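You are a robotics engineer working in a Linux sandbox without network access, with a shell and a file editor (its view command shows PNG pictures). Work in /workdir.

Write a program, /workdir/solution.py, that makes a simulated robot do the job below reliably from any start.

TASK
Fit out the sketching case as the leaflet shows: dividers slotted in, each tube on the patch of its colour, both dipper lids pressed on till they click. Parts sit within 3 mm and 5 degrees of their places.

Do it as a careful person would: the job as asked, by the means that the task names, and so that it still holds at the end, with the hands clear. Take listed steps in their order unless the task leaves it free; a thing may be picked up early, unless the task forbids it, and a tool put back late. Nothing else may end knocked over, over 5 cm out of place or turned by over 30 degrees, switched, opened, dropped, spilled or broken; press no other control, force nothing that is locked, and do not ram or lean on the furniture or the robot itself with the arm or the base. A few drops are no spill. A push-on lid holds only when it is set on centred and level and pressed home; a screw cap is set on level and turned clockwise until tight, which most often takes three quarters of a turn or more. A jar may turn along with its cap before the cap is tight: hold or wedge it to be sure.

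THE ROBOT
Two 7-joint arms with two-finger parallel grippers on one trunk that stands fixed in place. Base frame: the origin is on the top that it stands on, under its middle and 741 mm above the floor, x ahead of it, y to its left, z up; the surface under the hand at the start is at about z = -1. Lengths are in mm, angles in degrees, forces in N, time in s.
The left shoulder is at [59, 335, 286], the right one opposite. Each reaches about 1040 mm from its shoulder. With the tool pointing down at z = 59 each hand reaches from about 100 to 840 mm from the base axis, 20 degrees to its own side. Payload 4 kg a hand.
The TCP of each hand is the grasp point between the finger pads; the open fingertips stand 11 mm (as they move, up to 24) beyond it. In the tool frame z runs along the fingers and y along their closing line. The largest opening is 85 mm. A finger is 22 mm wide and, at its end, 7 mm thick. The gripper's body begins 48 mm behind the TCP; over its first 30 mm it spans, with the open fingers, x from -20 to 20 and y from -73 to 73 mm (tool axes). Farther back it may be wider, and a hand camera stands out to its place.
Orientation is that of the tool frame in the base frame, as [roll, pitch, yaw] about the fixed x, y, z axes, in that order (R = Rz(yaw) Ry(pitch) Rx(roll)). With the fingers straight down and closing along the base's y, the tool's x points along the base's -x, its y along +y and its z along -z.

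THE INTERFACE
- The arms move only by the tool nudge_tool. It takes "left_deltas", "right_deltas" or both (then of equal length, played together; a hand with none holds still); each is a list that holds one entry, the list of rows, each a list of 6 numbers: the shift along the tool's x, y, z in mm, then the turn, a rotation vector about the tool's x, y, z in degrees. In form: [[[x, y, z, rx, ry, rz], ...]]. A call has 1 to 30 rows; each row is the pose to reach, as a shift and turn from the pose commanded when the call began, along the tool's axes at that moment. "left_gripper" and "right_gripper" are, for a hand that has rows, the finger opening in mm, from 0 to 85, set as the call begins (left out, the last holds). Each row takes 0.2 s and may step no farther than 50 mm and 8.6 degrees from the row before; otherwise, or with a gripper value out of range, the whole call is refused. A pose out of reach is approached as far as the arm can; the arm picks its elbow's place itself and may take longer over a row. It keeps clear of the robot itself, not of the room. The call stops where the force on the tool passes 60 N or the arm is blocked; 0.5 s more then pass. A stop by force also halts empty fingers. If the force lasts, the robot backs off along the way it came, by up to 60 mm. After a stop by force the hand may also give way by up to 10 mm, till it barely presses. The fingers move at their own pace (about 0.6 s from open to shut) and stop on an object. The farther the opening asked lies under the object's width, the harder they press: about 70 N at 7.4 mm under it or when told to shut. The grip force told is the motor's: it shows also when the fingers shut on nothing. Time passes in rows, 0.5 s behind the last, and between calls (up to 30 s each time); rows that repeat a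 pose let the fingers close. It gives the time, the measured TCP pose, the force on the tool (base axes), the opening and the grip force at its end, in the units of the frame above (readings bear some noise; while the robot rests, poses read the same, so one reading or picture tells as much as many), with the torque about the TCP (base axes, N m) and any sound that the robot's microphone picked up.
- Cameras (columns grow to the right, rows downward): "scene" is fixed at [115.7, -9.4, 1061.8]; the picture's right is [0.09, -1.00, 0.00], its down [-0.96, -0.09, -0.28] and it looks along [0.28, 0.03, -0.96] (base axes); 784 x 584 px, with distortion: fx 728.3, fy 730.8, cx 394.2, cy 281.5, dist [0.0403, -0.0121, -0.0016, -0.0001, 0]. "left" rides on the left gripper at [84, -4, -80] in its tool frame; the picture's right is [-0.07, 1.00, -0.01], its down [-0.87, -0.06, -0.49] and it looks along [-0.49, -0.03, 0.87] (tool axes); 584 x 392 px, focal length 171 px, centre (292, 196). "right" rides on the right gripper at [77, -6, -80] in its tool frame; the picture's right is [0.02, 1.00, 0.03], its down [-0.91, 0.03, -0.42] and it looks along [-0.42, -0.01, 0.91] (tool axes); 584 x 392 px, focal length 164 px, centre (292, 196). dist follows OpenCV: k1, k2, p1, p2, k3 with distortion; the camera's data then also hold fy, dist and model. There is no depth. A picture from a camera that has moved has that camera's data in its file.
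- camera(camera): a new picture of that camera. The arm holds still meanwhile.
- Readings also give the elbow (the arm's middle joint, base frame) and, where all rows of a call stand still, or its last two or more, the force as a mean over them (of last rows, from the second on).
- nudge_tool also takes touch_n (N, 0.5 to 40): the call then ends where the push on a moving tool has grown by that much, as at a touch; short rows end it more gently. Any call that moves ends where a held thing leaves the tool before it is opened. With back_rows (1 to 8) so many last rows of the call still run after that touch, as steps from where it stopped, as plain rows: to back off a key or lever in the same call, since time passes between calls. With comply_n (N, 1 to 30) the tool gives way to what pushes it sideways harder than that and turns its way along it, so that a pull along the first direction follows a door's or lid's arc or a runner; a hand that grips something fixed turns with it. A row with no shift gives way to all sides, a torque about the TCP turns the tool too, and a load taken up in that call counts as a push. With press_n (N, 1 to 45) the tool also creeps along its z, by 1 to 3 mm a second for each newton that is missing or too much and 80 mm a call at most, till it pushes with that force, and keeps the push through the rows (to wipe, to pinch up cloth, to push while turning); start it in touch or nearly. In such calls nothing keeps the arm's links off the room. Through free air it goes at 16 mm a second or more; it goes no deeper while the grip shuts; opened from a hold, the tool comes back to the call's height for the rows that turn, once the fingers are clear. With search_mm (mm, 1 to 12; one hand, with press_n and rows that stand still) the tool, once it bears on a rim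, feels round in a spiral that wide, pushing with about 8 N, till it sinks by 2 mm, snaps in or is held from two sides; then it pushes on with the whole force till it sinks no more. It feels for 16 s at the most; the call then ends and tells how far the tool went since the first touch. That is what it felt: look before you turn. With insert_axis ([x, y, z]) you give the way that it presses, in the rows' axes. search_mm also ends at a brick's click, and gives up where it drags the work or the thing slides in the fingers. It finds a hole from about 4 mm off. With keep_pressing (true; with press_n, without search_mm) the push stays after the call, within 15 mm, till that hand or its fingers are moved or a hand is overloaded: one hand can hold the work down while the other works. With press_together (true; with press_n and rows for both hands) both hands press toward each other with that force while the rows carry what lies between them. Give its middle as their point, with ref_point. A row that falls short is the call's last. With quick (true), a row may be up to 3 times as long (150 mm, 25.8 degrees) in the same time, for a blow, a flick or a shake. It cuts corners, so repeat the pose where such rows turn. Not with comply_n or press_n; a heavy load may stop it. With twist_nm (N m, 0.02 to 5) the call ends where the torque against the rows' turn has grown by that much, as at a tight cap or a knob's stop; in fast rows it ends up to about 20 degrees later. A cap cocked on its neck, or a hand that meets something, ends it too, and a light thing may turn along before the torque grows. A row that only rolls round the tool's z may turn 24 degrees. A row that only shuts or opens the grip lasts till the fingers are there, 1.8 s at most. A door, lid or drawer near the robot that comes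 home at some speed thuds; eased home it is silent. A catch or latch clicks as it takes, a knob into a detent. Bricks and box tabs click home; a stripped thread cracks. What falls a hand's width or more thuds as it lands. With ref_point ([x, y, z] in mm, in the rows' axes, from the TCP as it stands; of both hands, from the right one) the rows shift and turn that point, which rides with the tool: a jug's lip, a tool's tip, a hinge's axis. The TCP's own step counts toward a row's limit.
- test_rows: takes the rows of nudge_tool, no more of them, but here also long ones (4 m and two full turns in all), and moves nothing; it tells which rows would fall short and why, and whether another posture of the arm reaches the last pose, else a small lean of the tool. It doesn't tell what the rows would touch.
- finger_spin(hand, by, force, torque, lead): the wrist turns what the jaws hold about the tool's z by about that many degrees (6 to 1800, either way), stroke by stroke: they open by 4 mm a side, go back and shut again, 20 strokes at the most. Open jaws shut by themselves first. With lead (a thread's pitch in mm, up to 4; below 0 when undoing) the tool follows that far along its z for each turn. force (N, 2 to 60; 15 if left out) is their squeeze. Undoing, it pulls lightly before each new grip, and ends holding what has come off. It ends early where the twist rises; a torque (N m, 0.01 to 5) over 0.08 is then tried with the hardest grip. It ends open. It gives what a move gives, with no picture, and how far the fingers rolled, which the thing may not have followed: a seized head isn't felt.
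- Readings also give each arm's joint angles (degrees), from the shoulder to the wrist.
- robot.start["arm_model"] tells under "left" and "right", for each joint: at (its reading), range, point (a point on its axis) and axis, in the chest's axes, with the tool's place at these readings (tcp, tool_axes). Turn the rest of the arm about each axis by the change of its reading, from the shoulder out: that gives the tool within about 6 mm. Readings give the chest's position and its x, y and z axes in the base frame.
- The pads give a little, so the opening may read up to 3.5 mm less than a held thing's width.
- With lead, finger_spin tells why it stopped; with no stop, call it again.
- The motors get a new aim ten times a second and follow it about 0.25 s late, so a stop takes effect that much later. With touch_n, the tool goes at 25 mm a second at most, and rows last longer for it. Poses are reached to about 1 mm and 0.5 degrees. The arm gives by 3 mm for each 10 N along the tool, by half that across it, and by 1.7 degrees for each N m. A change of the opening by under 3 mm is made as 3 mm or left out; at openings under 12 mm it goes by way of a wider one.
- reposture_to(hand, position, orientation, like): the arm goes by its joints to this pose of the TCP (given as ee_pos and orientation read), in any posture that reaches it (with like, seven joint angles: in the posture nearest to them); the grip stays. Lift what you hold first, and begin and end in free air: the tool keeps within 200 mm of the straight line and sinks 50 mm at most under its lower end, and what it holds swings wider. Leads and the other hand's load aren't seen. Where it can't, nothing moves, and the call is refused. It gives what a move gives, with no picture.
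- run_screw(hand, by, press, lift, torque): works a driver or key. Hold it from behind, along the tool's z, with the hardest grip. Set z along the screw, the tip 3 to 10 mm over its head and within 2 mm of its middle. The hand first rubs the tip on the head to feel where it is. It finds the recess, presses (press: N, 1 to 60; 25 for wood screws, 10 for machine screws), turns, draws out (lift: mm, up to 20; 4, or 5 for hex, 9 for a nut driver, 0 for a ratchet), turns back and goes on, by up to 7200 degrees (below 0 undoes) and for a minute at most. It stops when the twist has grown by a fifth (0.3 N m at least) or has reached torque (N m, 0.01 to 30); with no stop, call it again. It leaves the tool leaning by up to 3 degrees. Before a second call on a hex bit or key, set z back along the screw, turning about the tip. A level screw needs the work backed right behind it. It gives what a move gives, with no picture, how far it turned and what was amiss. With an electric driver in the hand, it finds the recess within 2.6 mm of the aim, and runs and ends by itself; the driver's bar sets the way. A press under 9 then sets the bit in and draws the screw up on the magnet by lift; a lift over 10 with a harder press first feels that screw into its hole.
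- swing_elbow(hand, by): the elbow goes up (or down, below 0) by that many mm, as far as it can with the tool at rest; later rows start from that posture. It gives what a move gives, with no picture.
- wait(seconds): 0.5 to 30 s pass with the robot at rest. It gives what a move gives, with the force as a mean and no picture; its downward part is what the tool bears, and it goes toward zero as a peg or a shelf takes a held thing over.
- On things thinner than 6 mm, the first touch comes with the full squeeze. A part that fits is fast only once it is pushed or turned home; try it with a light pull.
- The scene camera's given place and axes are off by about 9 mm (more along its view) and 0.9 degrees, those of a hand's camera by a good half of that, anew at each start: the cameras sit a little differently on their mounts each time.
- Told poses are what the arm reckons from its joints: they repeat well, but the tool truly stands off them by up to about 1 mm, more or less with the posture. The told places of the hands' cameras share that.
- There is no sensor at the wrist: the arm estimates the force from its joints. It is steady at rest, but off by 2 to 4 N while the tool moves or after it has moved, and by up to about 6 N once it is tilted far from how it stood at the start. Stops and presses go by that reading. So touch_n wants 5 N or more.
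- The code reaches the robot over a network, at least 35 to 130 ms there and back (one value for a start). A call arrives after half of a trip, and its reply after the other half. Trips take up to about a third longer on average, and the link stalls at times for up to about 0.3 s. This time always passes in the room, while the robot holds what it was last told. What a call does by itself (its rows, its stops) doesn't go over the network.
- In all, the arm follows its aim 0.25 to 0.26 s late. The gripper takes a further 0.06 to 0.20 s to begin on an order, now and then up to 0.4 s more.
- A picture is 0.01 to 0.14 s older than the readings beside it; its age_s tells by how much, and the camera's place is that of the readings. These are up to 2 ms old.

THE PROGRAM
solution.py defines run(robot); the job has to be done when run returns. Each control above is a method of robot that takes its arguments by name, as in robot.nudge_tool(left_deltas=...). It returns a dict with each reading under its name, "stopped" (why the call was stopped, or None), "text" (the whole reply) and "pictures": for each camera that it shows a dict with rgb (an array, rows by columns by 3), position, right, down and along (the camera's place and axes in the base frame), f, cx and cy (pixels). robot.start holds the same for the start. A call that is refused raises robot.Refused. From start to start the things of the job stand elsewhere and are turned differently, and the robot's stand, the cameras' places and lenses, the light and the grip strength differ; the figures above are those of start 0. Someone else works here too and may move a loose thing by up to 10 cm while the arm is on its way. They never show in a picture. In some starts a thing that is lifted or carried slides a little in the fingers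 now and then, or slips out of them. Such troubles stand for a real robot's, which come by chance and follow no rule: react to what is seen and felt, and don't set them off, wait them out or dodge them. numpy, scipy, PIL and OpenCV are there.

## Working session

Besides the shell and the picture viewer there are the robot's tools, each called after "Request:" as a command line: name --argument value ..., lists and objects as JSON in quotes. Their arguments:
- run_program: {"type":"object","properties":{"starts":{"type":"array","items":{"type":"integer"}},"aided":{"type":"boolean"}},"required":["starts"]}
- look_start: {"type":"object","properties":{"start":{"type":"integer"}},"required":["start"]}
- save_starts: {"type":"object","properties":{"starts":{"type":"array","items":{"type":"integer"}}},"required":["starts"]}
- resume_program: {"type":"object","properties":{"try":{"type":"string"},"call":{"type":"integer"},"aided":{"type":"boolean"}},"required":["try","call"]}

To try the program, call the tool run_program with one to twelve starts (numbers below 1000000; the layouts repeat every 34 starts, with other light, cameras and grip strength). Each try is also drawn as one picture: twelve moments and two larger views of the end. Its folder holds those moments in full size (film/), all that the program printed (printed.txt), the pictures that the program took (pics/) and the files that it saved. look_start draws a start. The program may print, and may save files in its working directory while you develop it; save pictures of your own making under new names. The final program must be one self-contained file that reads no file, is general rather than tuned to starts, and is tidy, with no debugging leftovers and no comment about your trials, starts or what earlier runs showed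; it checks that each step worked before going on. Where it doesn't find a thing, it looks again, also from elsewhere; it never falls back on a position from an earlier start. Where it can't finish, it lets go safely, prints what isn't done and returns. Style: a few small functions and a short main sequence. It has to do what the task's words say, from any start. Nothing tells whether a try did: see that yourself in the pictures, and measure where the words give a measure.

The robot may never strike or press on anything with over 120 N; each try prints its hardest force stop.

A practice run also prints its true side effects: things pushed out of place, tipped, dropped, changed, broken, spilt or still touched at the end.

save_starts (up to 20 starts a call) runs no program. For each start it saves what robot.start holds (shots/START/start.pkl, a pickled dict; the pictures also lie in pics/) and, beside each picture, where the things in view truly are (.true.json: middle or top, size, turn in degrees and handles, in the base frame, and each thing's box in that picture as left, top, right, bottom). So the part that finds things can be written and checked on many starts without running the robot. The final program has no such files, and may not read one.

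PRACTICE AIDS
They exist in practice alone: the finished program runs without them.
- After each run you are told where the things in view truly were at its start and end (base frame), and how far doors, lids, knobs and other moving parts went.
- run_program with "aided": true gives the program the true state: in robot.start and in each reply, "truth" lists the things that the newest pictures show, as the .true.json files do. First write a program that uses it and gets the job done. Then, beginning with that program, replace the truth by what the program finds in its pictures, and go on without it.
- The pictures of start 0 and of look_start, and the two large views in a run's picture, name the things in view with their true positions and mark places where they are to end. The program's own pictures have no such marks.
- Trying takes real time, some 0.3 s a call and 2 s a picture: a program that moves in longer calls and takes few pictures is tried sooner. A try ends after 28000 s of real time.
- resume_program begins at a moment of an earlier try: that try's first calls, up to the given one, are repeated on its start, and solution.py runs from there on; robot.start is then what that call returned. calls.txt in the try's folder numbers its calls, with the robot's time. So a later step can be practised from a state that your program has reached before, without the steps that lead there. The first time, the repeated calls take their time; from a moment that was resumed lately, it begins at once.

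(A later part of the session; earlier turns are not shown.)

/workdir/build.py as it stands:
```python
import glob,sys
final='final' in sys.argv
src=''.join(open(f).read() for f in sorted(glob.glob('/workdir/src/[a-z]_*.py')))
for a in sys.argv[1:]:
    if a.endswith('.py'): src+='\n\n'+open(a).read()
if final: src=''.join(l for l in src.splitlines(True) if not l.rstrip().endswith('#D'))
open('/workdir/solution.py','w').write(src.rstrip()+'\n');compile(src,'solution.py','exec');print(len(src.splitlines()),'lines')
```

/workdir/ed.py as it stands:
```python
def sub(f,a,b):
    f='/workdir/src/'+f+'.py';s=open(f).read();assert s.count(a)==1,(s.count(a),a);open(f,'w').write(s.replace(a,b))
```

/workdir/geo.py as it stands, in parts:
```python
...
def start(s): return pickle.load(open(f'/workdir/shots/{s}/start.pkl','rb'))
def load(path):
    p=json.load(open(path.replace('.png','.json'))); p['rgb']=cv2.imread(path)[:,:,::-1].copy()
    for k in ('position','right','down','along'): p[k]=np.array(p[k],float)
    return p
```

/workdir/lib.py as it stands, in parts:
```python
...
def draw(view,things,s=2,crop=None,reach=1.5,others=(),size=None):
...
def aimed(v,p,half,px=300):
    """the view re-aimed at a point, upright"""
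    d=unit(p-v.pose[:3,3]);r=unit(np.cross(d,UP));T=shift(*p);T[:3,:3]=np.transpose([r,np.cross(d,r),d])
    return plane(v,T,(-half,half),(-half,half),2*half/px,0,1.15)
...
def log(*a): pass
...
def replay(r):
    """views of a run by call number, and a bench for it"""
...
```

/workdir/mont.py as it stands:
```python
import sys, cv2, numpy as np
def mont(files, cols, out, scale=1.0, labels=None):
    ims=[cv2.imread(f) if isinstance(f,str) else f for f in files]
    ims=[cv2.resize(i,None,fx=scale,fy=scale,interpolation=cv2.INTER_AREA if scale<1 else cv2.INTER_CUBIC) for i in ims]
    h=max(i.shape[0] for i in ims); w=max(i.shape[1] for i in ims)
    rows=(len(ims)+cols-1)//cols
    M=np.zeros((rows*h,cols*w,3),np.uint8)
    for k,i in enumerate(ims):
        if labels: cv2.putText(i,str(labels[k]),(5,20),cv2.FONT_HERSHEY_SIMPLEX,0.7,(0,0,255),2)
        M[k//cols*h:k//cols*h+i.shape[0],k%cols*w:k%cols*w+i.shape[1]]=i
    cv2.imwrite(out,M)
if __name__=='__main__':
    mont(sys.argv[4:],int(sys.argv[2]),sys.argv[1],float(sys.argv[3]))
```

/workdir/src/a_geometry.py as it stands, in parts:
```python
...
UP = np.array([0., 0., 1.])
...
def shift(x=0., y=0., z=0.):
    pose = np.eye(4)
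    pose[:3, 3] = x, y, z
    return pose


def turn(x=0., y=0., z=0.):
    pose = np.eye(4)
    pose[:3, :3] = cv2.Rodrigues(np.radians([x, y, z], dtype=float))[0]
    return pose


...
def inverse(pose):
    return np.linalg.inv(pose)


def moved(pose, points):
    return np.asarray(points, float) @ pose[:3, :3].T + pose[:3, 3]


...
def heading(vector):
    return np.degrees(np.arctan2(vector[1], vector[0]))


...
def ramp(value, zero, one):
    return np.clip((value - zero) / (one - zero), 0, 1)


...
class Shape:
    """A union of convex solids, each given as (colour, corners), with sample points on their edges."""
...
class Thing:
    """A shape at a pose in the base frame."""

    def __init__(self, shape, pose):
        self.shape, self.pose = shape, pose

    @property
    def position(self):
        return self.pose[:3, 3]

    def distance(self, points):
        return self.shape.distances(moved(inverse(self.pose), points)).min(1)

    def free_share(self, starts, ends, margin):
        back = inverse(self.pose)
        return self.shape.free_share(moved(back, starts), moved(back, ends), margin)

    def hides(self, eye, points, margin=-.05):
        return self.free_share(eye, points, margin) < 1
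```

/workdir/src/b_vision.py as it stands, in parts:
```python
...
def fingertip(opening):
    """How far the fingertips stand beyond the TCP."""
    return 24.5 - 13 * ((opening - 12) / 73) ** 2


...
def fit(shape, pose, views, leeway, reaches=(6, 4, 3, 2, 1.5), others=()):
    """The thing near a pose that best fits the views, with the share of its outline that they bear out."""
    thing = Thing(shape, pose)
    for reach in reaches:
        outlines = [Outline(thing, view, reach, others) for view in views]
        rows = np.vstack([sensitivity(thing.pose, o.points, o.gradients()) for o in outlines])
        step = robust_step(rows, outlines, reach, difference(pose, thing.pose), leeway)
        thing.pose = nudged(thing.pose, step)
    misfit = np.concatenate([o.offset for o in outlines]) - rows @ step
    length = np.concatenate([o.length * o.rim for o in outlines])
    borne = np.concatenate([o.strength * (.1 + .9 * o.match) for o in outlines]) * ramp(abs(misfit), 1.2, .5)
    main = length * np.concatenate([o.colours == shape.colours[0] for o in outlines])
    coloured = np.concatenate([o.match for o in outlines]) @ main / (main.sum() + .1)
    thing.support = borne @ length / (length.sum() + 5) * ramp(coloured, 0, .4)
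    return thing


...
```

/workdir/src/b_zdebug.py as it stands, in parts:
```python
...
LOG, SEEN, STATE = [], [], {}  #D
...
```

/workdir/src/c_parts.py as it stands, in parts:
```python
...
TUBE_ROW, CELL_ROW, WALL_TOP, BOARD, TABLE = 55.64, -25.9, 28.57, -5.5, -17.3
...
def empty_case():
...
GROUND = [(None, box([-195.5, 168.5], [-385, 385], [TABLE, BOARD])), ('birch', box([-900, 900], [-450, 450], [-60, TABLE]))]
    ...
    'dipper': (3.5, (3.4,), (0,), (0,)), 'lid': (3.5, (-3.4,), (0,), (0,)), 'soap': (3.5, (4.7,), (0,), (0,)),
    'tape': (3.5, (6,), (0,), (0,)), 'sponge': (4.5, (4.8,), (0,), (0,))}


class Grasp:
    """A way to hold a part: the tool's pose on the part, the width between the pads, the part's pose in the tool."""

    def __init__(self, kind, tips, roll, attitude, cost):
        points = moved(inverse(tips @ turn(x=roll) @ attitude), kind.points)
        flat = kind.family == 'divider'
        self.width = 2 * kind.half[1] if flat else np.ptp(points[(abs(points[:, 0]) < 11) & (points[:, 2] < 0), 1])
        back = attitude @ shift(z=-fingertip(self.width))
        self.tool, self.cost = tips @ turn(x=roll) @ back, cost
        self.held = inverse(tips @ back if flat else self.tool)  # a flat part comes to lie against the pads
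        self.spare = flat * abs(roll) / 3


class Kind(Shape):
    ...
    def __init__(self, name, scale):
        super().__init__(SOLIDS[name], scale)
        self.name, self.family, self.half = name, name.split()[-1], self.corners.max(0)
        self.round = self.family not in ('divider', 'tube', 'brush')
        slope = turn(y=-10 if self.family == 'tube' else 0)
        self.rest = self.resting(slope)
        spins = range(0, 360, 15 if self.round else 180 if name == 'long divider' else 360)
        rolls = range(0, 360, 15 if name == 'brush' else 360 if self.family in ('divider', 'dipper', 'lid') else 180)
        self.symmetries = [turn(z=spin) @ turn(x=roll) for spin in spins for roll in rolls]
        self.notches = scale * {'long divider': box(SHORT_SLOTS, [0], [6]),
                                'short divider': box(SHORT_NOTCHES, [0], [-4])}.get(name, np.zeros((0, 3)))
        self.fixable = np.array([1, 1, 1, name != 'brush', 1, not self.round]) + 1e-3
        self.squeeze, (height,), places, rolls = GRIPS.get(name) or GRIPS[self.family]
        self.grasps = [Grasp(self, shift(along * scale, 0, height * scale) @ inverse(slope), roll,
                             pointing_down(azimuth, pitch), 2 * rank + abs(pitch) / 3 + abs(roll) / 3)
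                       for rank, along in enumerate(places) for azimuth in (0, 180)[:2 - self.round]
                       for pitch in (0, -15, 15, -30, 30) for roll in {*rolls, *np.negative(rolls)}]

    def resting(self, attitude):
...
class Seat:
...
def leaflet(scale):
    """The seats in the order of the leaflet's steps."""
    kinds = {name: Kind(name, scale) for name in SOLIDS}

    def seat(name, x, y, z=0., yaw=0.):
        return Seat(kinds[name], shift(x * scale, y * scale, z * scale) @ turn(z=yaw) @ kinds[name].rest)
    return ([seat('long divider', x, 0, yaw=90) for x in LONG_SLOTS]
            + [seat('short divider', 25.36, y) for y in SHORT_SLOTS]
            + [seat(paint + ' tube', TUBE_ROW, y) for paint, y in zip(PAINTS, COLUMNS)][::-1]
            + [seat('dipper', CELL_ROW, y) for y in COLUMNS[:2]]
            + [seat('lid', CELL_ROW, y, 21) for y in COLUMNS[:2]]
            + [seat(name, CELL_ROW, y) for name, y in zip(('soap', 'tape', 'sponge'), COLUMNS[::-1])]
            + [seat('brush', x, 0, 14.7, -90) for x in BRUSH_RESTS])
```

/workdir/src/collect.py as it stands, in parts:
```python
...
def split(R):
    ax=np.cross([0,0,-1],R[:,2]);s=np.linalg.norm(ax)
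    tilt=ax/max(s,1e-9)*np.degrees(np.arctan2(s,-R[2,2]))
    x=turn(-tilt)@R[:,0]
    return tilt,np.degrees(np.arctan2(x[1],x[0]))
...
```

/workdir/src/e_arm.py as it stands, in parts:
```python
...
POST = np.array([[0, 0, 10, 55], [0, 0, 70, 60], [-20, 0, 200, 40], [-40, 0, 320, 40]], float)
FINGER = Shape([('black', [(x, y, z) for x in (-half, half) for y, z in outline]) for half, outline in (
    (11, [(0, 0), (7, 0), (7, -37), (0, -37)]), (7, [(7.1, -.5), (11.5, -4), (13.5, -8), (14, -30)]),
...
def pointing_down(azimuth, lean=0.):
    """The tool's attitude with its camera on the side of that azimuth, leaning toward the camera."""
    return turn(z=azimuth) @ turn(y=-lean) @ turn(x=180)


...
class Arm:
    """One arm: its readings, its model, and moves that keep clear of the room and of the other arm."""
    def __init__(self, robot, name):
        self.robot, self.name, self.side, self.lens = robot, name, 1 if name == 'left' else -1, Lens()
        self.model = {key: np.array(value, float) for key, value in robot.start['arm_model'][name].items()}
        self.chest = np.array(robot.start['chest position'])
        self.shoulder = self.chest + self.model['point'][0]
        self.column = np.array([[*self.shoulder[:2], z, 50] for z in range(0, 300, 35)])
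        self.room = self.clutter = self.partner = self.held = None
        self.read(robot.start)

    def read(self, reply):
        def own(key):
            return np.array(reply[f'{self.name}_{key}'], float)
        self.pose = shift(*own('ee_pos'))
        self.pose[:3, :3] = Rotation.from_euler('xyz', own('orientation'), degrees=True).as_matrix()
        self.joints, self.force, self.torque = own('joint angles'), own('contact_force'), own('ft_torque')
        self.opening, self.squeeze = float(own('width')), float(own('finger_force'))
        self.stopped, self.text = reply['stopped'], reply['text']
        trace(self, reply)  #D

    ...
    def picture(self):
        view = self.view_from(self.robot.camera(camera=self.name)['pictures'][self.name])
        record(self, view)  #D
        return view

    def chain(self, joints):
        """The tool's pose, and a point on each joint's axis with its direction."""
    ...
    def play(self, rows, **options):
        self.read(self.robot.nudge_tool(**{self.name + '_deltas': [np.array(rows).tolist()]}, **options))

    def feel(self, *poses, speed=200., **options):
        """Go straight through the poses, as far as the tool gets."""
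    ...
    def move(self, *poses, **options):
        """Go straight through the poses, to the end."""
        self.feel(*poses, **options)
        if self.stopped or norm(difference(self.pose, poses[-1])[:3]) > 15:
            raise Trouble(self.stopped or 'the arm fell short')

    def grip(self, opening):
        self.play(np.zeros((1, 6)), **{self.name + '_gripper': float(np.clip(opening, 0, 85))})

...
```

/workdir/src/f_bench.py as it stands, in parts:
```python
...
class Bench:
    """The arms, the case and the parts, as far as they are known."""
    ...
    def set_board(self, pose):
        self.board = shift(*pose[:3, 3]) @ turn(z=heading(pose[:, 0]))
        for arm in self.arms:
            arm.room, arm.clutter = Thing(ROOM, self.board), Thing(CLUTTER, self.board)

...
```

View /workdir/v/s.png

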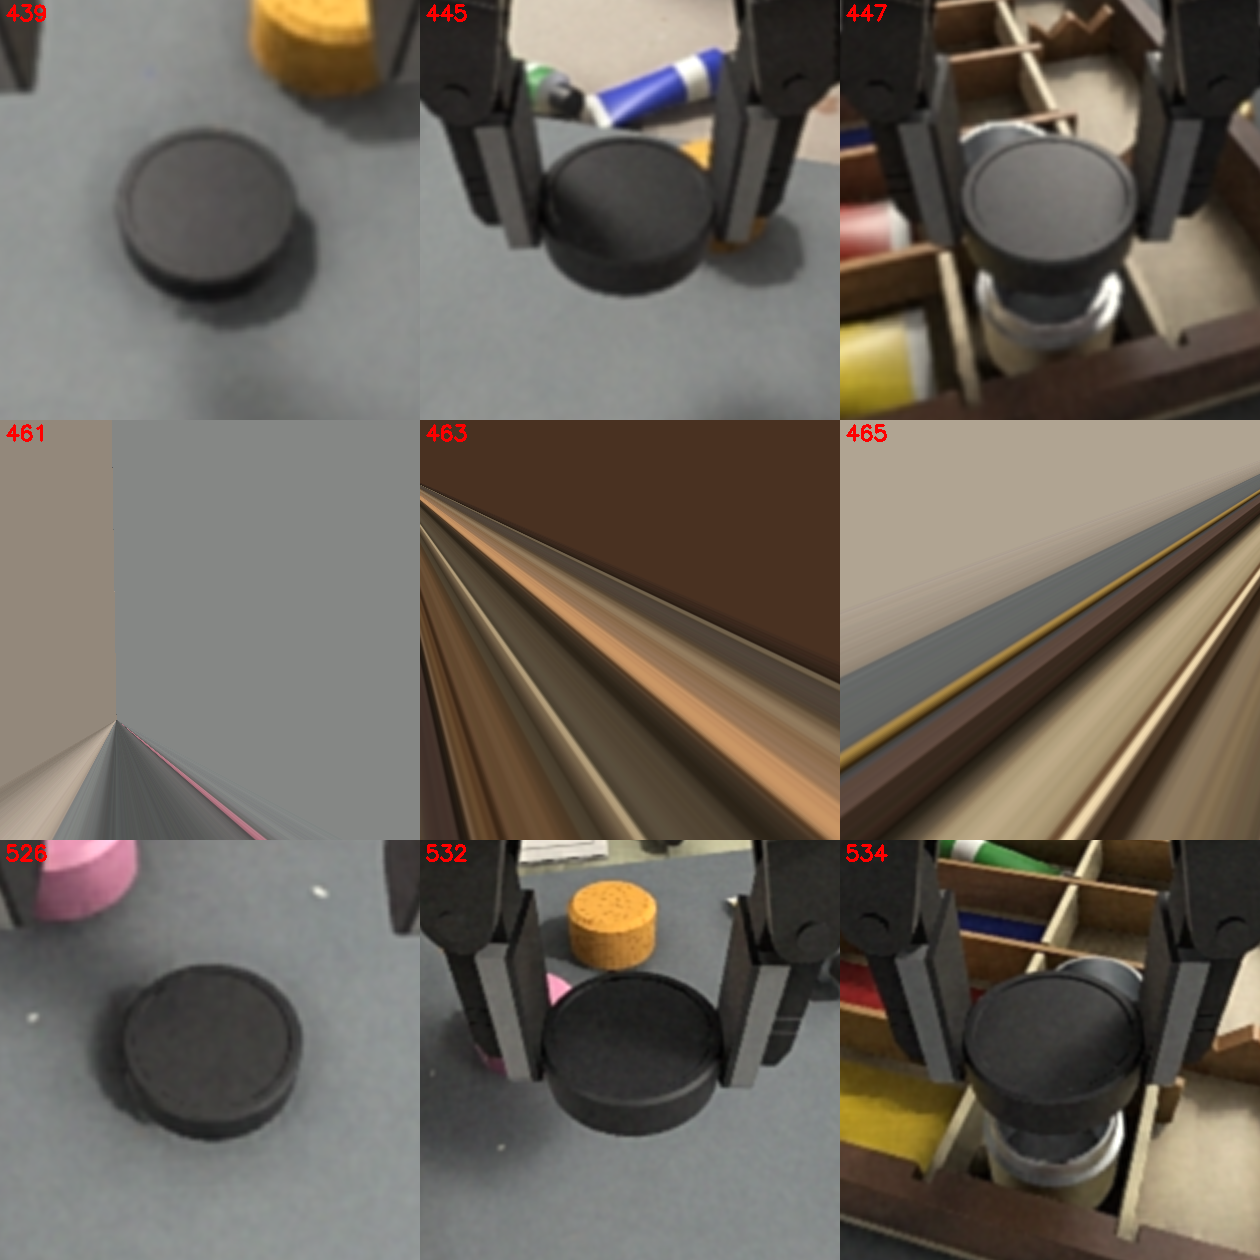

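```bash
cd /workdir && grep -n -i -E "click|thud|sound" runs/014_start*/log.txt | cut -c1-60,200-600 | head -30; grep -E '^ *\. 448 ' runs/014_start1/log.txt; python3 - <<'E'
import json,glob
for s in (1,6,8):
  for f in glob.glob(f'/workdir/shots/{s}/pics/*.true.json'):
    d=json.load(open(f))
    d=d if isinstance(d,list) else d['things']
    for t in d:
        if any(w in t['name'] for w in ('lid',)): print(s,t)
E
```

```text
 . 448 r t 726.9 [-25.35 103.77 52.47] az 74.84 [-0.29 0.08] F [-3.6 1.7 2.5] M [-0.24 -0.5 0.1 ] w 41.2 15.9 J [54 55 -1 65 1 60 28] stopped in row 2 (right hand): the force on the tool changed by as much as was asked; the commanded pose now lies on the row's line, as far along as the tool got 
```

View /workdir/runs/014_start1/film.png

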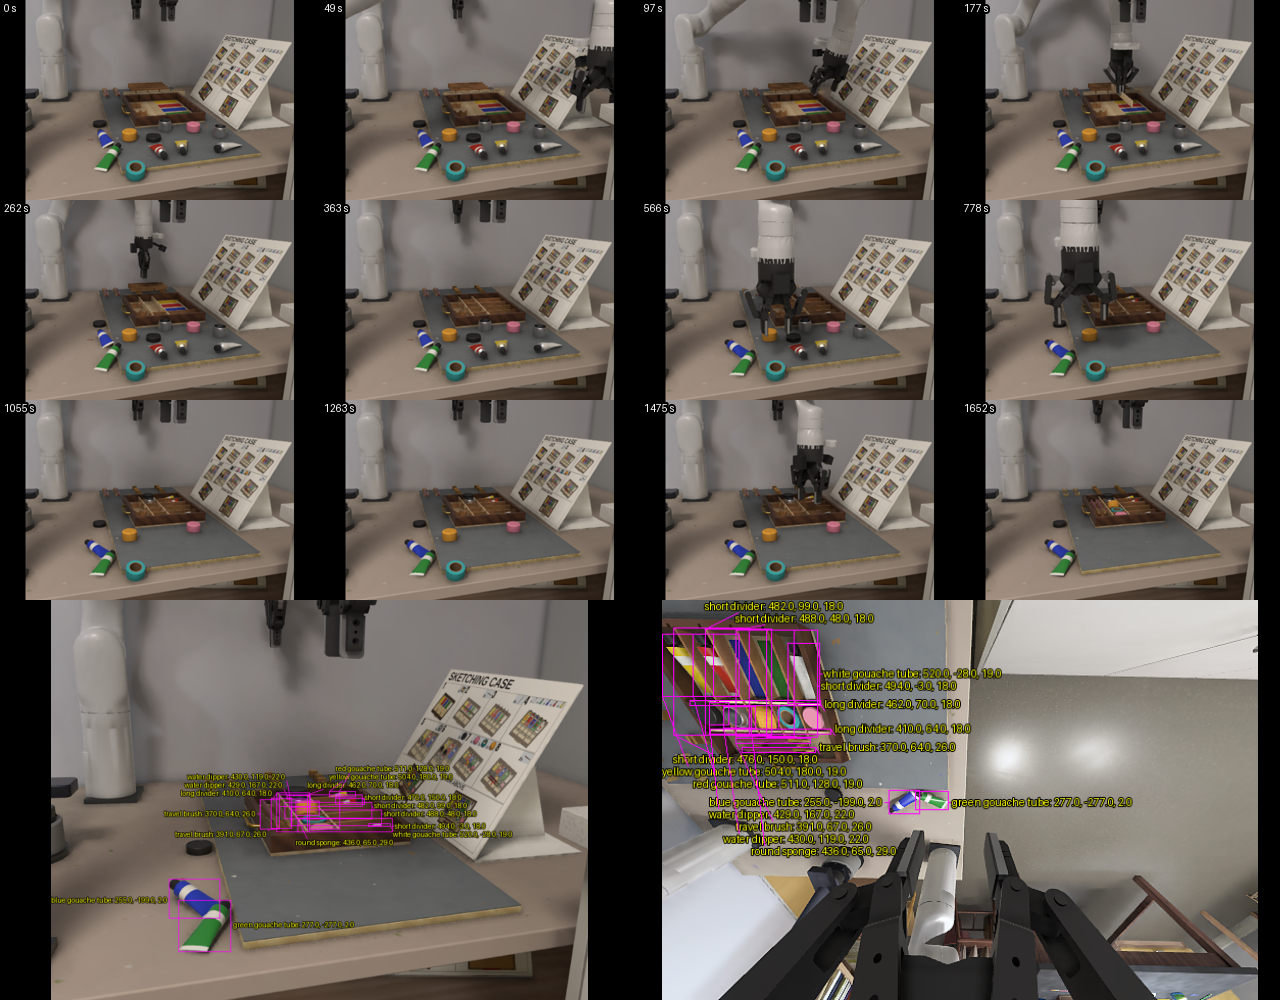

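```bash
cd /workdir && sed -n '/==== sponge/,/SEAT/p' runs/014_start1/log.txt | cut -c1-150 | tail -20; cat > t17.py <<'E'
from lib import *
import re
ims=[];L=[]
b=replay('014_start1')
txt=open('runs/014_start1/log.txt').read();txt=txt[txt.index('==== sponge'):]
ns=[int(x) for x in re.findall(r'\. (\d+) picture',txt)]
for n in ns[4:7]+ns[11:14]:
    v=b.V[n];p=moved(b.case.pose,[CELL_ROW*b.scale,0,25 if n!=ns[4] else 50])
    ims.append(aimed(v,p,55,420));L.append(n)
mont(ims,3,'v/s.png',1,L)
E
python3 t17.py
```

```text
 . 817 r t 1543.2 [-147.4 -210.43 37.17] az 30.24 [0.59 0.58] F [-2.5 2.8 1.5] M [-0.36 -0.34 0.15] w 36.3 1.2 J [ 30 31 -1 128 -1 21 8]  
gripped sponge -4.71 1.2
 . 818 r t 1544.5 [-148.04 -209.85 49.37] az 30.24 [0.59 0.58] F [-1.5 3.3 -0.2] M [-0.37 -0.24 -0.25] w 36.3 1.0 J [ 30 29 -1 127 -1 24 8]  
 . 819 r t 1545.9 [-147.51 -209.71 96.87] az 30.24 [0.59 0.58] F [-1.8 1.7 -0.2] M [-0.16 -0.25 -0.09] w 36.3 0.4 J [ 30 22 -1 124 -1 34 7]  
 . 820 picture
hold [-0.75 -0.07 0.07 -0.01 0.03 0. ] support 0.61 w -4.71 0.4
 . 821 r t 1548.8 [-25.08 2.12 91.97] az 74.54 [-0.48 0.13] F [-3.2 0.9 -0.4] M [-0.22 -0.6 0.03] w 36.3 0.7 J [46 44 -2 81 2 55 34]  
 . 822 picture
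hold [ 0.24 0.05 -0.05 0.01 0.04 -0. ] support 0.53 w -4.71 0.7
case [ 0.29 0.53 0.19 0. 0.01 -0.04] support 0.49
 . 823 r t 1551.5 [-24.31 2.63 46.77] az 74.54 [-0.51 0.04] F [-4.3 2. 2.3] M [-0.24 -0.59 0.29] w 36.3 0.8 J [46 48 -2 83 2 50 33]  
down sponge [ 0.38 -0.51 4.39 -0.13 0.08 -0.01] short 0.32
 . 824 r t 1552.5 [-24.41 2.64 46.67] az 74.54 [-0.51 0.04] F [-4.3 1.7 1.2] M [-0.23 -0.59 0.28] w 45.5 0.1 J [46 48 -2 83 2 50 33]  
 . 825 r t 1553.8 [-25.08 2.12 85.17] az 74.54 [-0.51 0.04] F [-4. 0.9 0.5] M [-0.08 -0.6 -0.16] w 45.5 0.0 J [46 45 -2 81 2 54 33]  
 . 826 r t 1555.3 [-98.56 -19.17 95.17] az 74.54 [-0.03 -0.1 ] F [-2. 1.7 1.5] M [-0.25 -0.19 -0.06] w 45.5 0.0 J [49 36 -2 97 1 47 30]  
 . 827 picture
 . 828 r t 1557.0 [ 27.77 -53.9 94.87] az 74.54 [-0.04 0.22] F [-3.1 2.3 2.2] M [-0.51 -0.51 -0.01] w 45.5 0.2 J [37 45 -2 79 2 57 42]  
 . 829 picture
case [-0.18 -0.58 -0. 0.01 0.02 0.01] support 0.51
SEAT sponge [ 0.72 -2.46 7.03 -1.28 -0.2 0. ] support 0.43
```

View /workdir/v/s.png

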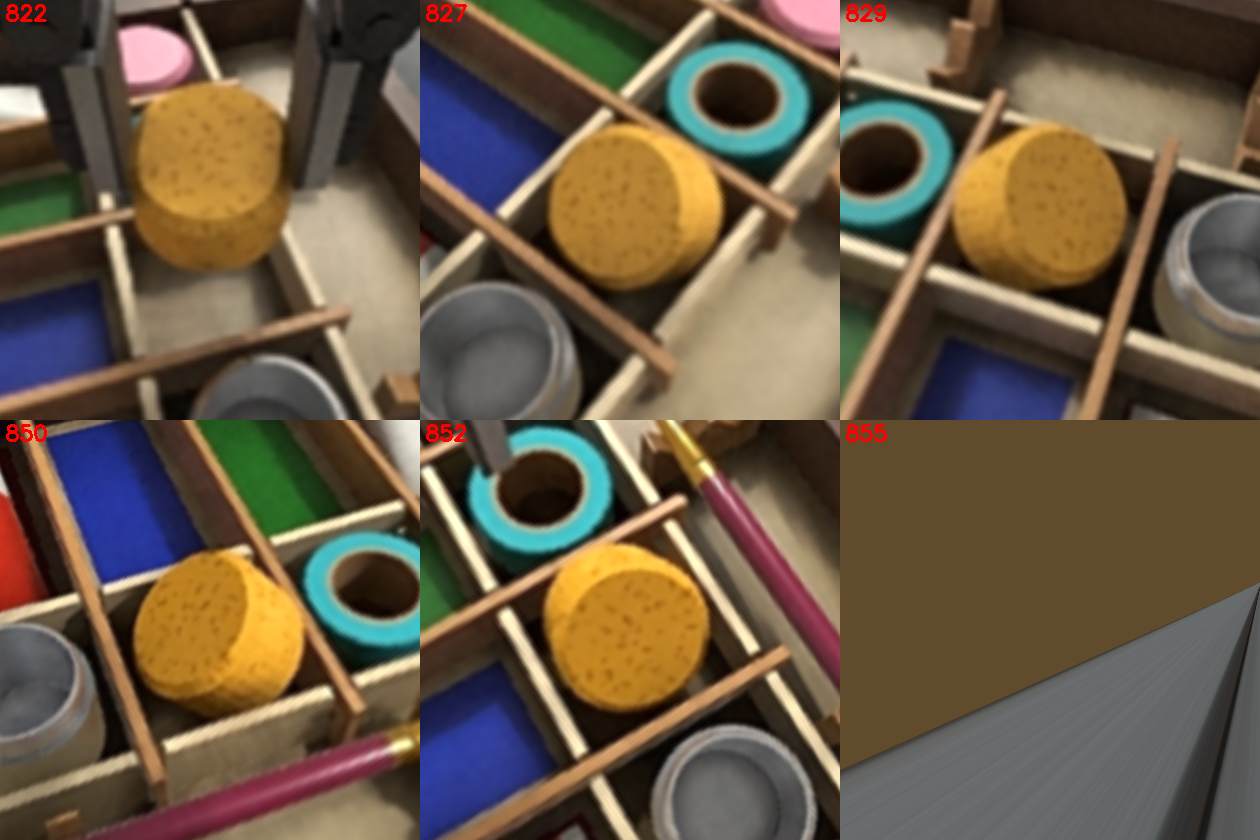

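```bash
cd /workdir && grep 'found brush' runs/014_start{1,6,8}/log.txt; sed -n '/==== brush/,$p' runs/014_start1/log.txt | cut -c1-150 | head -28; grep 'gripped.*divider' runs/014_start{1,6,8}/log.txt | cut -d: -f2 | tr '\n' ';'; cat > t17.py <<'E'
from lib import *
import re
ims=[];L=[]
b=replay('014_start1')
txt=open('runs/014_start1/log.txt').read();txt=txt[txt.index('==== brush'):]
ns=[int(x) for x in re.findall(r'\. (\d+) picture',txt)]
for n in ns[:6]:
    v=b.V[n];t=Thing(b.K['brush'],b.board@shift(-117.8,292.6,-.8)@turn(z=89.3))
    ims.append(draw(v,[t] if n<ns[3] else [],1.3));L.append(n)
mont(ims,2,'v/s.png',1,L)
E
python3 t17.py
```

```text
runs/014_start1/log.txt:found brush [-163.4 289.1 7.8] yaw 89.9 tilt [-1.2 0.1] support 0.50
runs/014_start1/log.txt:found brush [-115.1 289.1 8. ] yaw 89.8 tilt [-1. 0.2] support 0.48
runs/014_start6/log.txt:found brush [-175.7 305.8 9. ] yaw 89.8 tilt [ -0.9 -10.7] support 0.51
runs/014_start6/log.txt:found brush [-124.5 306. 8.7] yaw 89.9 tilt [-0.8 10.7] support 0.49
runs/014_start8/log.txt:found brush [-118.8 291.2 7.8] yaw 89.8 tilt [ -0.8 -11.3] support 0.64
runs/014_start8/log.txt:found brush [-167.7 291.1 8. ] yaw 89.8 tilt [-0.8 -0. ] support 0.63
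==== brush cpu 345.38
 . 830 r t 1559.7 [ -98.49 -399.52 320.67] az -1.36 [-0. -0.1] F [-3.1 1.7 0.7] M [-0.2 -0.32 -0.07] w 45.5 0.0 J [-1 6 0 96 0 77 8]  
plan left 9.94 24.75
 . 831 l t 1561.5 [-14.28 310.23 320.17] az -1.46 [-0.2 -0.09] F [-2.5 1.6 -1.2] M [-0.02 -0.46 -0.1 ] w 24.4 0.0 J [-2 6 6 97 -1 77 3]  
 . 832 l t 1566.9 [-49.63 328.74 90.87] az -90.06 [0.2 0.2] F [-2.8 1. 0.6] M [ 0.09 -0.31 0.01] w 24.4 0.0 J [-12 22 -1 128 1 31 93]  
 . 833 picture
 . 834 l t 1568.5 [-94.77 290.13 81.37] az -90.26 [-0.81 15.2 ] F [-2.6 0.9 0.3] M [ 0.01 -0.37 0.08] w 24.4 0.0 J [ -7 28 -3 122 0 45 88]  
 . 835 picture
seen brush [-117.8 292.6 -0.8] yaw 89.3 tilt [ -0.7 -56.3] support 0.57 moved [ 3.61 2.74 -8.69 -56.49 -0.6 -0.88] [0.57 0.6 ] [ 17. 13. 21. 146.] las
 . 836 l t 1570.8 [-113.13 293.17 75.27] az -90.46 [0.03 3.5 ] F [-2.7 1. 1. ] M [ 0.04 -0.16 -0.08] w 24.4 0.0 J [ -6 21 -2 136 2 26 86]  
 . 837 l t 1571.8 [-114.72 291.76 44.47] az -91.06 [-0.22 4.1 ] F [-2. 1.4 0.7] M [ 0. -0.13 -0.06] w 24.4 0.0 J [ -6 27 -2 138 2 20 86]  
 . 838 l t 1573.5 [-116.56 293.11 21.27] az -90.56 [0.03 3.6 ] F [-2.1 1.1 0. ] M [ 0.01 -0.12 -0.01] w 24.4 0.0 J [ -5 31 -1 140 3 13 85]  
 . 839 l t 1574.5 [-114.58 292.85 21.47] az -90.56 [0.03 3.3 ] F [-0.3 1.3 1.1] M [ 0.1 -0.2 -0.02] w 9.2 23.0 J [ -5 31 -1 140 3 13 85]  
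gripped brush 0.45 23.0
 . 840 l t 1575.8 [-115.94 293.23 32.97] az -90.56 [0.03 3.5 ] F [-2.2 2.3 0.1] M [-0.21 -0.11 -0.1 ] w 9.2 23.2 J [ -6 29 -2 139 3 16 85]  
 . 841 l t 1577.2 [-116.79 292.93 83.97] az -90.56 [0.03 3.5 ] F [-1.6 2.6 -0.6] M [-0.09 -0.13 -0.15] w 8.7 23.1 J [ -7 19 -3 136 2 28 85]  
 . 842 picture
hold [-0.1 0.09 0.03 -0. 0.04 -0.09] support 0.56 w -0.05 23.1
 . 843 l t 1584.3 [-58.6 175.14 170.27] az -0.26 [ 4.28 -5.11] F [-2.3 0.9 -0.8] M [ 0. -0.19 -0.02] w 8.7 23.0 J [ 23 12 1 121 9 45 -35]  
 . 844 l t 1591.6 [-75.37 1.47 77.67] az 89.54 [ -0.31 -15. ] F [-2.3 1.5 0.6] M [ 0.03 -0.21 -0.18] w 8.7 23.1 J [ 52 30 5 119 24 24 -166]  
 . 845 picture
hold [-0.18 0.07 0.02 -0. 0.03 -0.15] support 0.49 w -0.05 23.1
case [ 0.39 0.28 -1.87 -0.02 0.01 0.34] support 0.64
 . 846 l t 1594.0 [-75.17 1.44 40.97] az 90.04 [ -0.58 -14.8 ] F [-2.4 1.4 -1.2] M [ 0.02 -0.16 -0.02] w 8.7 23.0 J [ 56 35 10 121 20 17 -164]  
down brush [-0.3 -0.29 0.48 -0.13 -0.26 0.03] short 0.4
 . 847 l t 1595.0 [-75.15 1.54 41.07] az 90.04 [ -0.48 -14.8 ] F [-2.4 1.6 -1.2] M [ 0. -0.17 -0.03] w 12.9 0.0 J [ 56 35 10 121 20 17 -164]  
 . 848 l t 1596.3 [-74.92 1.01 84.87] az 90.04 [ -0.48 -14.8 ] F [-1.7 0.3 -0.9] M [ 0.19 -0.14 -0.03] w 12.9 0.1 J [ 58 29 14 119 12 24 -155]  
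 . 849 l t 1597.9 [-134.13 -38.83 95.07] az 89.94 [ 0.1 -0. ] F [-2. 1.1 0.1] M [ 0.01 -0.2 -0.14] w 12.9 0.1 J [ 50 30 1 109 -1 41 -145]  
gripped long divider 0.02 73.3;gripped long divider 0.02 73.1;gripped short divider 0.02 73.3;gripped short divider 0.02 73.8;gripped short divider 0.02 73.0;gripped short divider 0.02 73.3;gripped long divider 0.07 29.5;gripped long divider 0.07 29.5;gripped short divider 0.07 29.1;gripped short divider 0.07 28.8;gripped short divider 0.07 29.2;gripped short divider 0.07 29.1;gripped long divider -0.13 32.4;gripped long divider -0.13 32.4;gripped short divider -0.13 33.0;gripped short divider -0.13 33.0;gripped short divider -0.13 32.6;gripped short divider -0.13 32.4;
```

View /workdir/v/s.png

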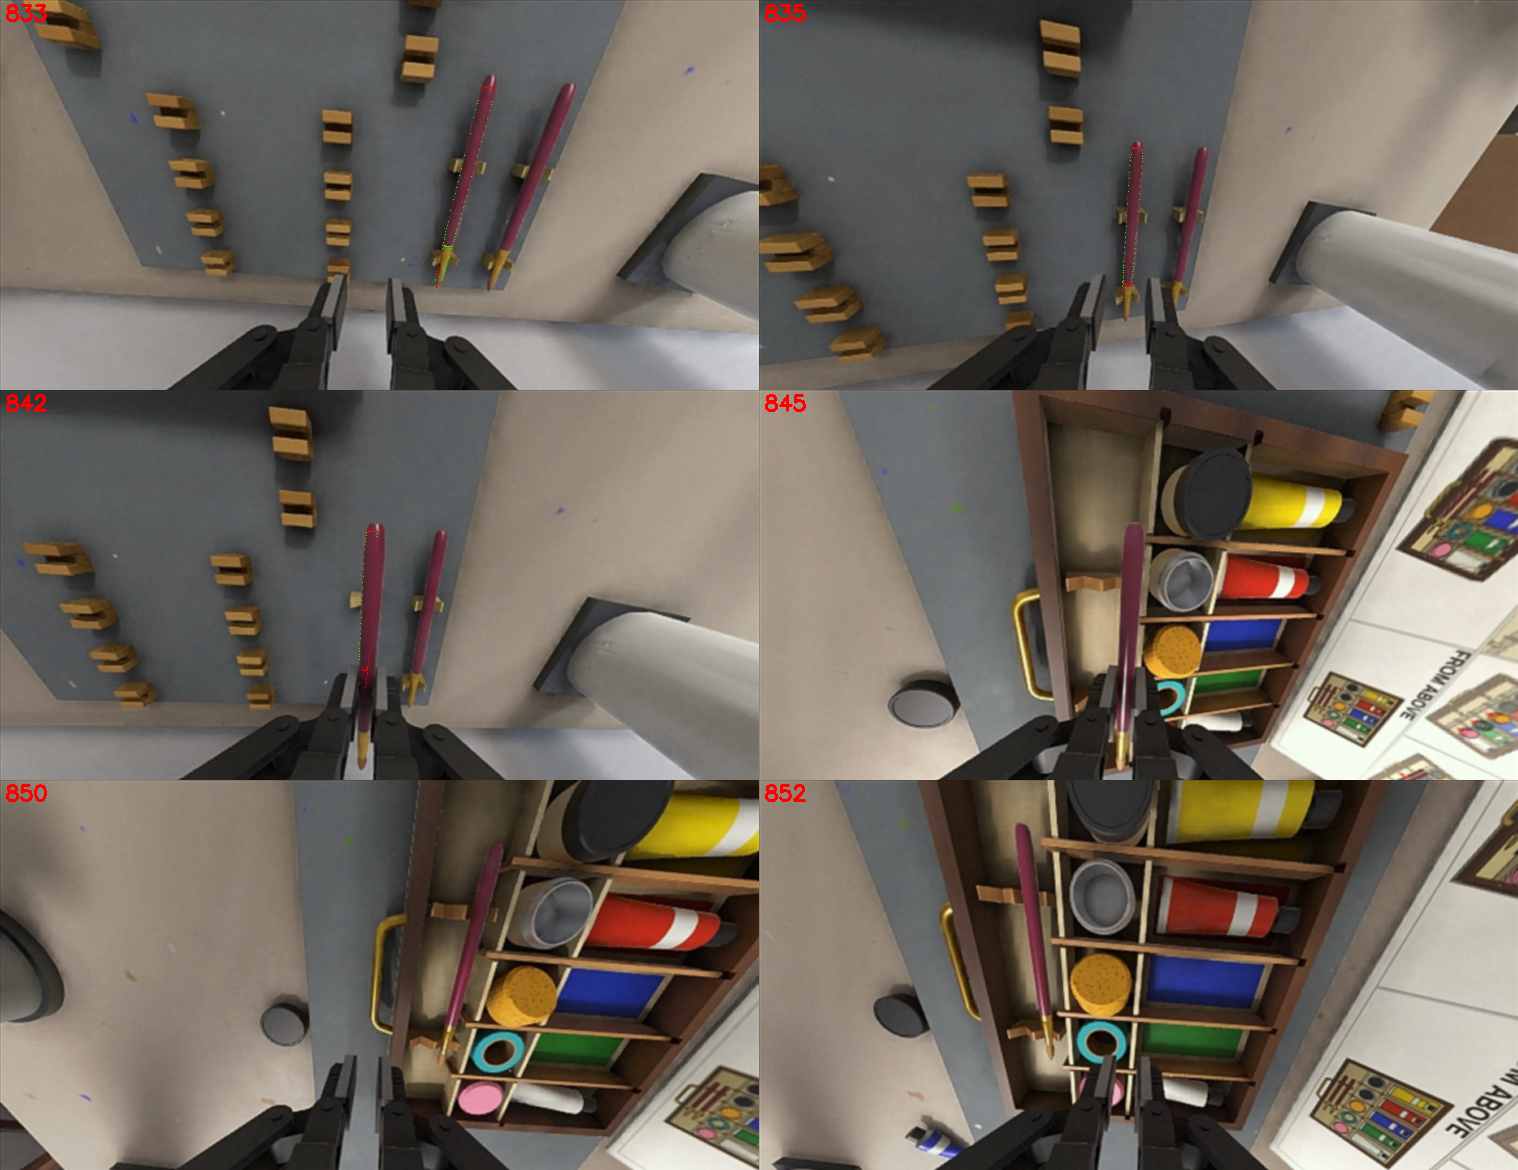

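```bash
cd /workdir && grep -B5 -m1 'fingers met' runs/014_start1/log.txt | cut -c1-330; grep -h 'stopped' runs/014_start*/log.txt | sed 's/.*\] stopped/stopped/' | sed 's/row [0-9]*//' | sort | uniq -c; cat t15.py
```

```text
 . 254 picture
seen green tube [-225.5 -321.9 -6.7] yaw 59.6 tilt [ 2.3 -10.1] support 0.68 moved [-0.14 -0.1 -0.38 -0.18 0.12 0.13] [0.49 0.68] [ 17. 13. 21. 146.] last 0.66
 . 255 r t 448.3 [-215.39 -293.91 37.77] az 56.24 [-19.08 3.1 ] F [-1.3 0.1 1.1] M [ 0.06 -0.01 0.28] w 41.6 0.1 J [ 42 32 4 135 27 28 1]  
 . 256 r t 450.2 [-215.42 -301.27 16.87] az 56.24 [-19.14 3.01] F [-1.3 1.4 1.1] M [-0.21 -0.14 0.15] w 41.6 0.1 J [ 43 36 7 137 30 22 -1] stopped in row 2 (right hand): the force on the tool changed by as much as was asked; the commanded pose now lies on the row's line, as far along as the tool got 
 . 257 r t 451.4 [-214.49 -283.64 75.27] az 56.24 [-19. 3.04] F [-3.7 0.9 -1.8] M [-0.21 -0.41 0.11] w 41.6 0.0 J [ 41 26 1 133 23 37 4]  
TROUBLE green tube the fingers met something
      3 stopped in  (left hand): the force on the tool changed by as much as was asked; the commanded pose now lies on the row's line, as far along as the tool got 
      7 stopped in  (right hand): the force on the tool changed by as much as was asked; the commanded pose now lies on the row's line, as far along as the tool got 
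      1 stopped in  (right hand): the force on the tool changed by as much as was asked; the commanded pose now lies on the row's line, as far along as the tool got {'heard': 'snap'}
from lib import *
from multiprocessing import Pool
FD=pickle.load(open('found2.pkl','rb'))
def one(s):
    hist=[];fake_moves(hist);D=caldata(s);b=Bench(Fake(s));b.scale=sc=np.mean(list(D['sc'].values()));b.case=Thing(Shape(empty_case(),sc),D['case']['left']);b.set_board(b.case.pose)
    b.ground,b.seats=Thing(Shape(GROUND,sc),b.board),leaflet(sc);K={x.kind.name:x.kind for x in b.seats}
    b.loose=[Thing(K[n],P) for n in FD[s] for P in FD[s][n]];line=[];t=time.time()
    for seat in b.seats:
        part=min([p for p in b.loose if p.shape is seat.kind],key=lambda p:norm(p.position-b.case.position))
        for arm in b.arms_for(part.position):
            b.park(arm.partner);cost,g,tool,op=plan_grasp(b,arm,part,seat)
            if tool is not None: break
        if tool is None: line.append(seat.kind.name[:2]+'NONE');continue
        try:
            arm.opening=op;h=hover_pose(b,tool);n=len(side_views(arm,part.position,h));arm.travel(h,arm.posture(h,2));b.loose.remove(part)
            arm.held=Thing(seat.kind,g.held);arm.held.width=g.width;arm.move(above(b,tool,g.held,seat.kind,55));T=way_in(b,arm,seat,g.held,g.width,tool)[1];st=T is None
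            if st: T=spare_seat(b,arm)[1]
            G=b.case.pose@T@inverse(g.held);arm.travel(above(b,G,g.held,seat.kind,50));arm.held=None
            if cost>23 or st or n==0 or seat.kind.name=='brush': line.append('%s%s%d/%.0f%s%s t%d'%(seat.kind.name[:2],arm.name[0].upper(),cost,release_pose(b,G,g.width)[2,3]-G[2,3],'*'*(2-n),'S'*st,tilt(tool)))
        except Trouble as e: line.append(seat.kind.name+str(e));arm.held=None
        seat.found=seat.pose
    print(s,*line,'%.0fs'%(time.time()-t),sep='  ',flush=True)
import cProfile
if 'P' in os.environ: cProfile.run('one(1)',sort='cumtime')
else: Pool(2).map(one,[int(a) for a in sys.argv[1:]] or STARTS,1)
```

```bash
cd /workdir && grep -h -B2 -A1 'heard' runs/014_start*/log.txt | sed 's/the force on the tool.*got//' | cut -c1-200; grep -c heard runs/014_start*/log.txt; grep -rh -o "heard.*" runs/*/log.txt runs/*/printed.txt | sort | uniq -c
```

```text
 . 451 r t 730.8 [-25.61 104.11 84.87] az 74.84 [-0.29 0.08] F [-2.1 1.5 0.6] M [-0.24 -0.24 0.09] w 0.0 55.6 J [53 53 -1 63 1 64 27]  
 . 452 r t 731.8 [-24.74 102.18 72.97] az 74.84 [-0.29 0.08] F [-1.8 0.6 0.4] M [-0.16 -0.16 -0.03] w 0.0 55.6 J [53 54 -1 64 1 62 28]  
 . 453 r t 733.3 [-23.7 104.06 62.17] az 74.84 [ 0.19 -0.05] F [-2. 1.7 0.2] M [-0.37 -0.33 0.1 ] w 0.0 56.2 J [53 55 -2 64 1 61 28] stopped in row 2 (right hand):  {'heard': 'snap'}
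 . 454 r t 735.1 [-23.1 104.79 61.57] az 74.84 [ 0.33 -0.3 ] F [-2.9 -0.1 11.8] M [-0.46 -0.32 0.13] w 0.0 67.7 J [53 55 -2 65 1 60 27]  
--
 . 449 r t 702.8 [-23.24 110.62 63.68] az 74.96 [ 0.33 -0.3 ] F [-2.6 -2.1 20.2] M [-0.11 -0.01 -0.09] w 0.0 23.0 J [46 48 -2 78 2 54 21]  
press 20 [ 2.82 0.87 -5.32 -0.2 0.4 0. ] 
 . 450 r t 704.6 [-23.07 110.94 62.68] az 74.96 [ 0.33 -0.3 ] F [-6.3 -5. 29.2] M [-0.15 -0.1 -0.01] w 0.0 23.5 J [46 48 -2 78 2 54 21]  {'heard': 'snap'}
press 30 [ 3.17 0.95 -4.32 -0.2 0.4 0. ] 
runs/014_start1/log.txt:1
runs/014_start6/log.txt:1
runs/014_start8/log.txt:0
      2 heard': 'snap'}
```

```bash
cd /workdir && cp -r src src_014 && python3 - <<'E'
from ed import sub
sub('b_vision',"""    thing.support = borne @ length / (length.sum() + 5) * ramp(coloured, 0, .4)
""","""    thing.outlined = borne @ length / (length.sum() + 5)
    thing.support = thing.outlined * ramp(coloured, 0, .4)
""")
sub('a_geometry','''    """A shape at a pose in the base frame."""

    def __init__(self, shape, pose):
        self.shape, self.pose = shape, pose
''','''    """A shape at a pose, with how well pictures bore out its outline, alone and together with its colour."""

    def __init__(self, shape, pose):
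        self.shape, self.pose, self.outlined, self.support = shape, pose, 0., 0.
''')
sub('b_vision','''"""The thing near a pose that best fits the views, with the share of its outline that they bear out."""''','''"""The thing near a pose that best fits the views; its edges are sought within ever fewer pixels."""''')
sub('c_parts','''    """A way to hold a part: the tool's pose on the part, the width between the pads, the part's pose in the tool."""
''','''    """A way to take a part: the tool's pose on it, and the hold that this gives."""
''')
sub('c_parts','''class Grasp:
''','''class Hold(Thing):
    """A part between the pads, with its pose in the tool's frame."""

    def __init__(self, kind, pose, width):
        super().__init__(kind, pose)
        self.width = width


class Grasp:
''')
sub('c_parts','''        self.width = 2 * kind.half[1] if flat else np.ptp(points[(abs(points[:, 0]) < 11) & (points[:, 2] < 0), 1])
        back = attitude @ shift(z=-fingertip(self.width))
        self.tool, self.cost = tips @ turn(x=roll) @ back, cost
        self.held = inverse(tips @ back if flat else self.tool)  # a flat part comes to lie against the pads
        self.spare = flat * abs(roll) / 3
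''','''        width = 2 * kind.half[1] if flat else np.ptp(points[(abs(points[:, 0]) < 11) & (points[:, 2] < 0), 1])
        back = attitude @ shift(z=-fingertip(width))
        self.tool, self.cost, self.spare = tips @ turn(x=roll) @ back, cost, flat * abs(roll) / 3
        self.hold = Hold(kind, inverse(tips @ back if flat else self.tool), width)  # a plate turns flat to the pads
''')
sub('c_parts',"turn(y=-10 if","turn(y=-8 if")
sub('c_parts','''                             pointing_down(azimuth, pitch), 2 * rank + abs(pitch) / 3 + abs(roll) / 3)
                       for rank, along in enumerate(places) for azimuth in (0, 180)[:2 - self.round]
                       for pitch in (0, -15, 15, -30, 30) for roll in {*rolls, *np.negative(rolls)}]
''','''                             pointing_down(azimuth, pitch), 2 * rank + abs(pitch) / 3 + abs(roll) / 3 + blind)
                       for rank, along in enumerate(places)
                       for azimuth, blind in ((180, 0), (0, 6 * (self.family == 'tube')))[:2 - self.round]
                       for pitch in range(-45, 46, 15) for roll in {*rolls, *np.negative(rolls)}]
        along, height, lean, self.straddle = PRESSES.get(name) or PRESSES.get(self.family, (0, self.half[2] / scale, 0, 12))
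        self.pressing = shift(along * scale, 0, height * scale) @ pointing_down(0, lean) @ shift(z=-fingertip(self.straddle))
''')
sub('c_parts','''4.8,), (0,), (0,))}
''','''4.8,), (0,), (0,))}
PRESSES = {  # where the fingertips bear on a long part: along it, height, lean, opening
    'long divider': (0, 11.2, 0, 0), 'short divider': (6, 11.2, 0, 0), 'brush': (0, 3.7, 0, 5), 'tube': (16, 9.5, -5, 13)}
''')
sub('c_parts',"CELL_ROW, y, 21)","CELL_ROW, y, 24.6)")
sub('c_parts',"seat('short divider', 25.36, y)","seat('short divider', 25.6, y, .3)")
sub('e_arm',"self.stopped, self.text = reply['stopped'], reply['text']","self.stopped = reply['stopped']\n        self.clicked |= 'snap' in reply.get('heard', '')")
sub('e_arm',"self.room = self.clutter = self.partner = self.held = None\n","self.room = self.clutter = self.partner = self.held = None\n        self.clicked = False\n")
sub('e_arm','''    def grip(self''','''    def bear(self, force):
        """Push down by about that much more, aiming so that the arm's give doesn't shove the tool sideways."""
        tool, points, axes = self.chain(self.joints)
        levers = np.cross(axes, tool[:3, 3] - points)
        self.feel(shift(*-force * (levers[:, 2] @ levers / JOINT_STIFFNESS + TOOL_GIVE * UP)) @ self.pose, speed=15)

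    def grip(self''')
sub('e_arm','''FINGER = Shape''','''JOINT_STIFFNESS, TOOL_GIVE = 1.28e6, .3  # N mm per radian, mm per N
FINGER = Shape''')
E
cat > mkresume.py <<'E'
"""python3 mkresume.py RUN [CALL] -> exp/state.py with restore(robot)"""
import sys,pickle,base64,glob
r=sys.argv[1];n=int(r.split('start')[1].split('_')[0])
S=pickle.load(open(f'runs/{r}/state.pkl','rb'));S.pop('seen');M=S.pop('moments',{})
if len(sys.argv)>2: k=max(c for c in M if c<=int(sys.argv[2]));S.update(M[k]);print('state of call',k)
if 'model' not in S:
    st=pickle.load(open(f'shots/{n}/start.pkl','rb'));S['model']=st['arm_model'];S['chest']=st['chest position']
open('exp/state.py','w').write('''
def restore(robot):
    import base64
    S=pickle.loads(base64.b64decode(%r))
    robot.start['arm_model']=S['model'];robot.start['chest position']=S['chest']
    b=Bench.__new__(Bench);b.arms=l,r=Arm(robot,'left'),Arm(robot,'right');l.partner,r.partner=r,l
    b.scale=sc=S['scale'];b.set_board(S['board']);b.case=Thing(Shape(empty_case(),sc),S['case']);b.ground=Thing(Shape(GROUND,sc),b.board);b.seats=leaflet(sc)
    b.K=K={x.kind.name:x.kind for x in b.seats};b.loose=[Thing(K[n],p) for n,p in S.get('loose',())]
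    for x,f in zip(b.seats,S.get('found',())): x.found=f
    b.rack_arm,b.open_arm=(l,r) if b.board[0,0]>0 else (r,l);b.last_place=b.case.position;b.outward=heading(b.board[:,0]*np.sign(b.board[0,0]))
    for a in b.arms: a.lens.mount,a.lens.balance=S['lens'][a.name]
    STATE['calls']=0
    return b
'''%base64.b64encode(pickle.dumps(S)).decode())
E
cat > exp/lid.py <<'E'
def run(robot):
    b=restore(robot);a=b.open_arm
    a.picture()
    a.play(np.zeros((3,6)),press_n=10,search_mm=3);print(STATE['reply']['text'][-500:])
    a.picture();a.bear(-10);a.grip(50);p=a.pose
    a.move(shift(z=25)@p);a.grip(12);a.picture();a.feel(shift(z=5)@p,touch_n=5,speed=10)
    for k in range(5): a.bear(8)
    a.bear(-40);a.move(shift(z=25)@p);a.picture()
E
python3 mkresume.py 014_start8 && python3 build.py exp/state.py exp/lid.py
```

```text
1293 lines
```

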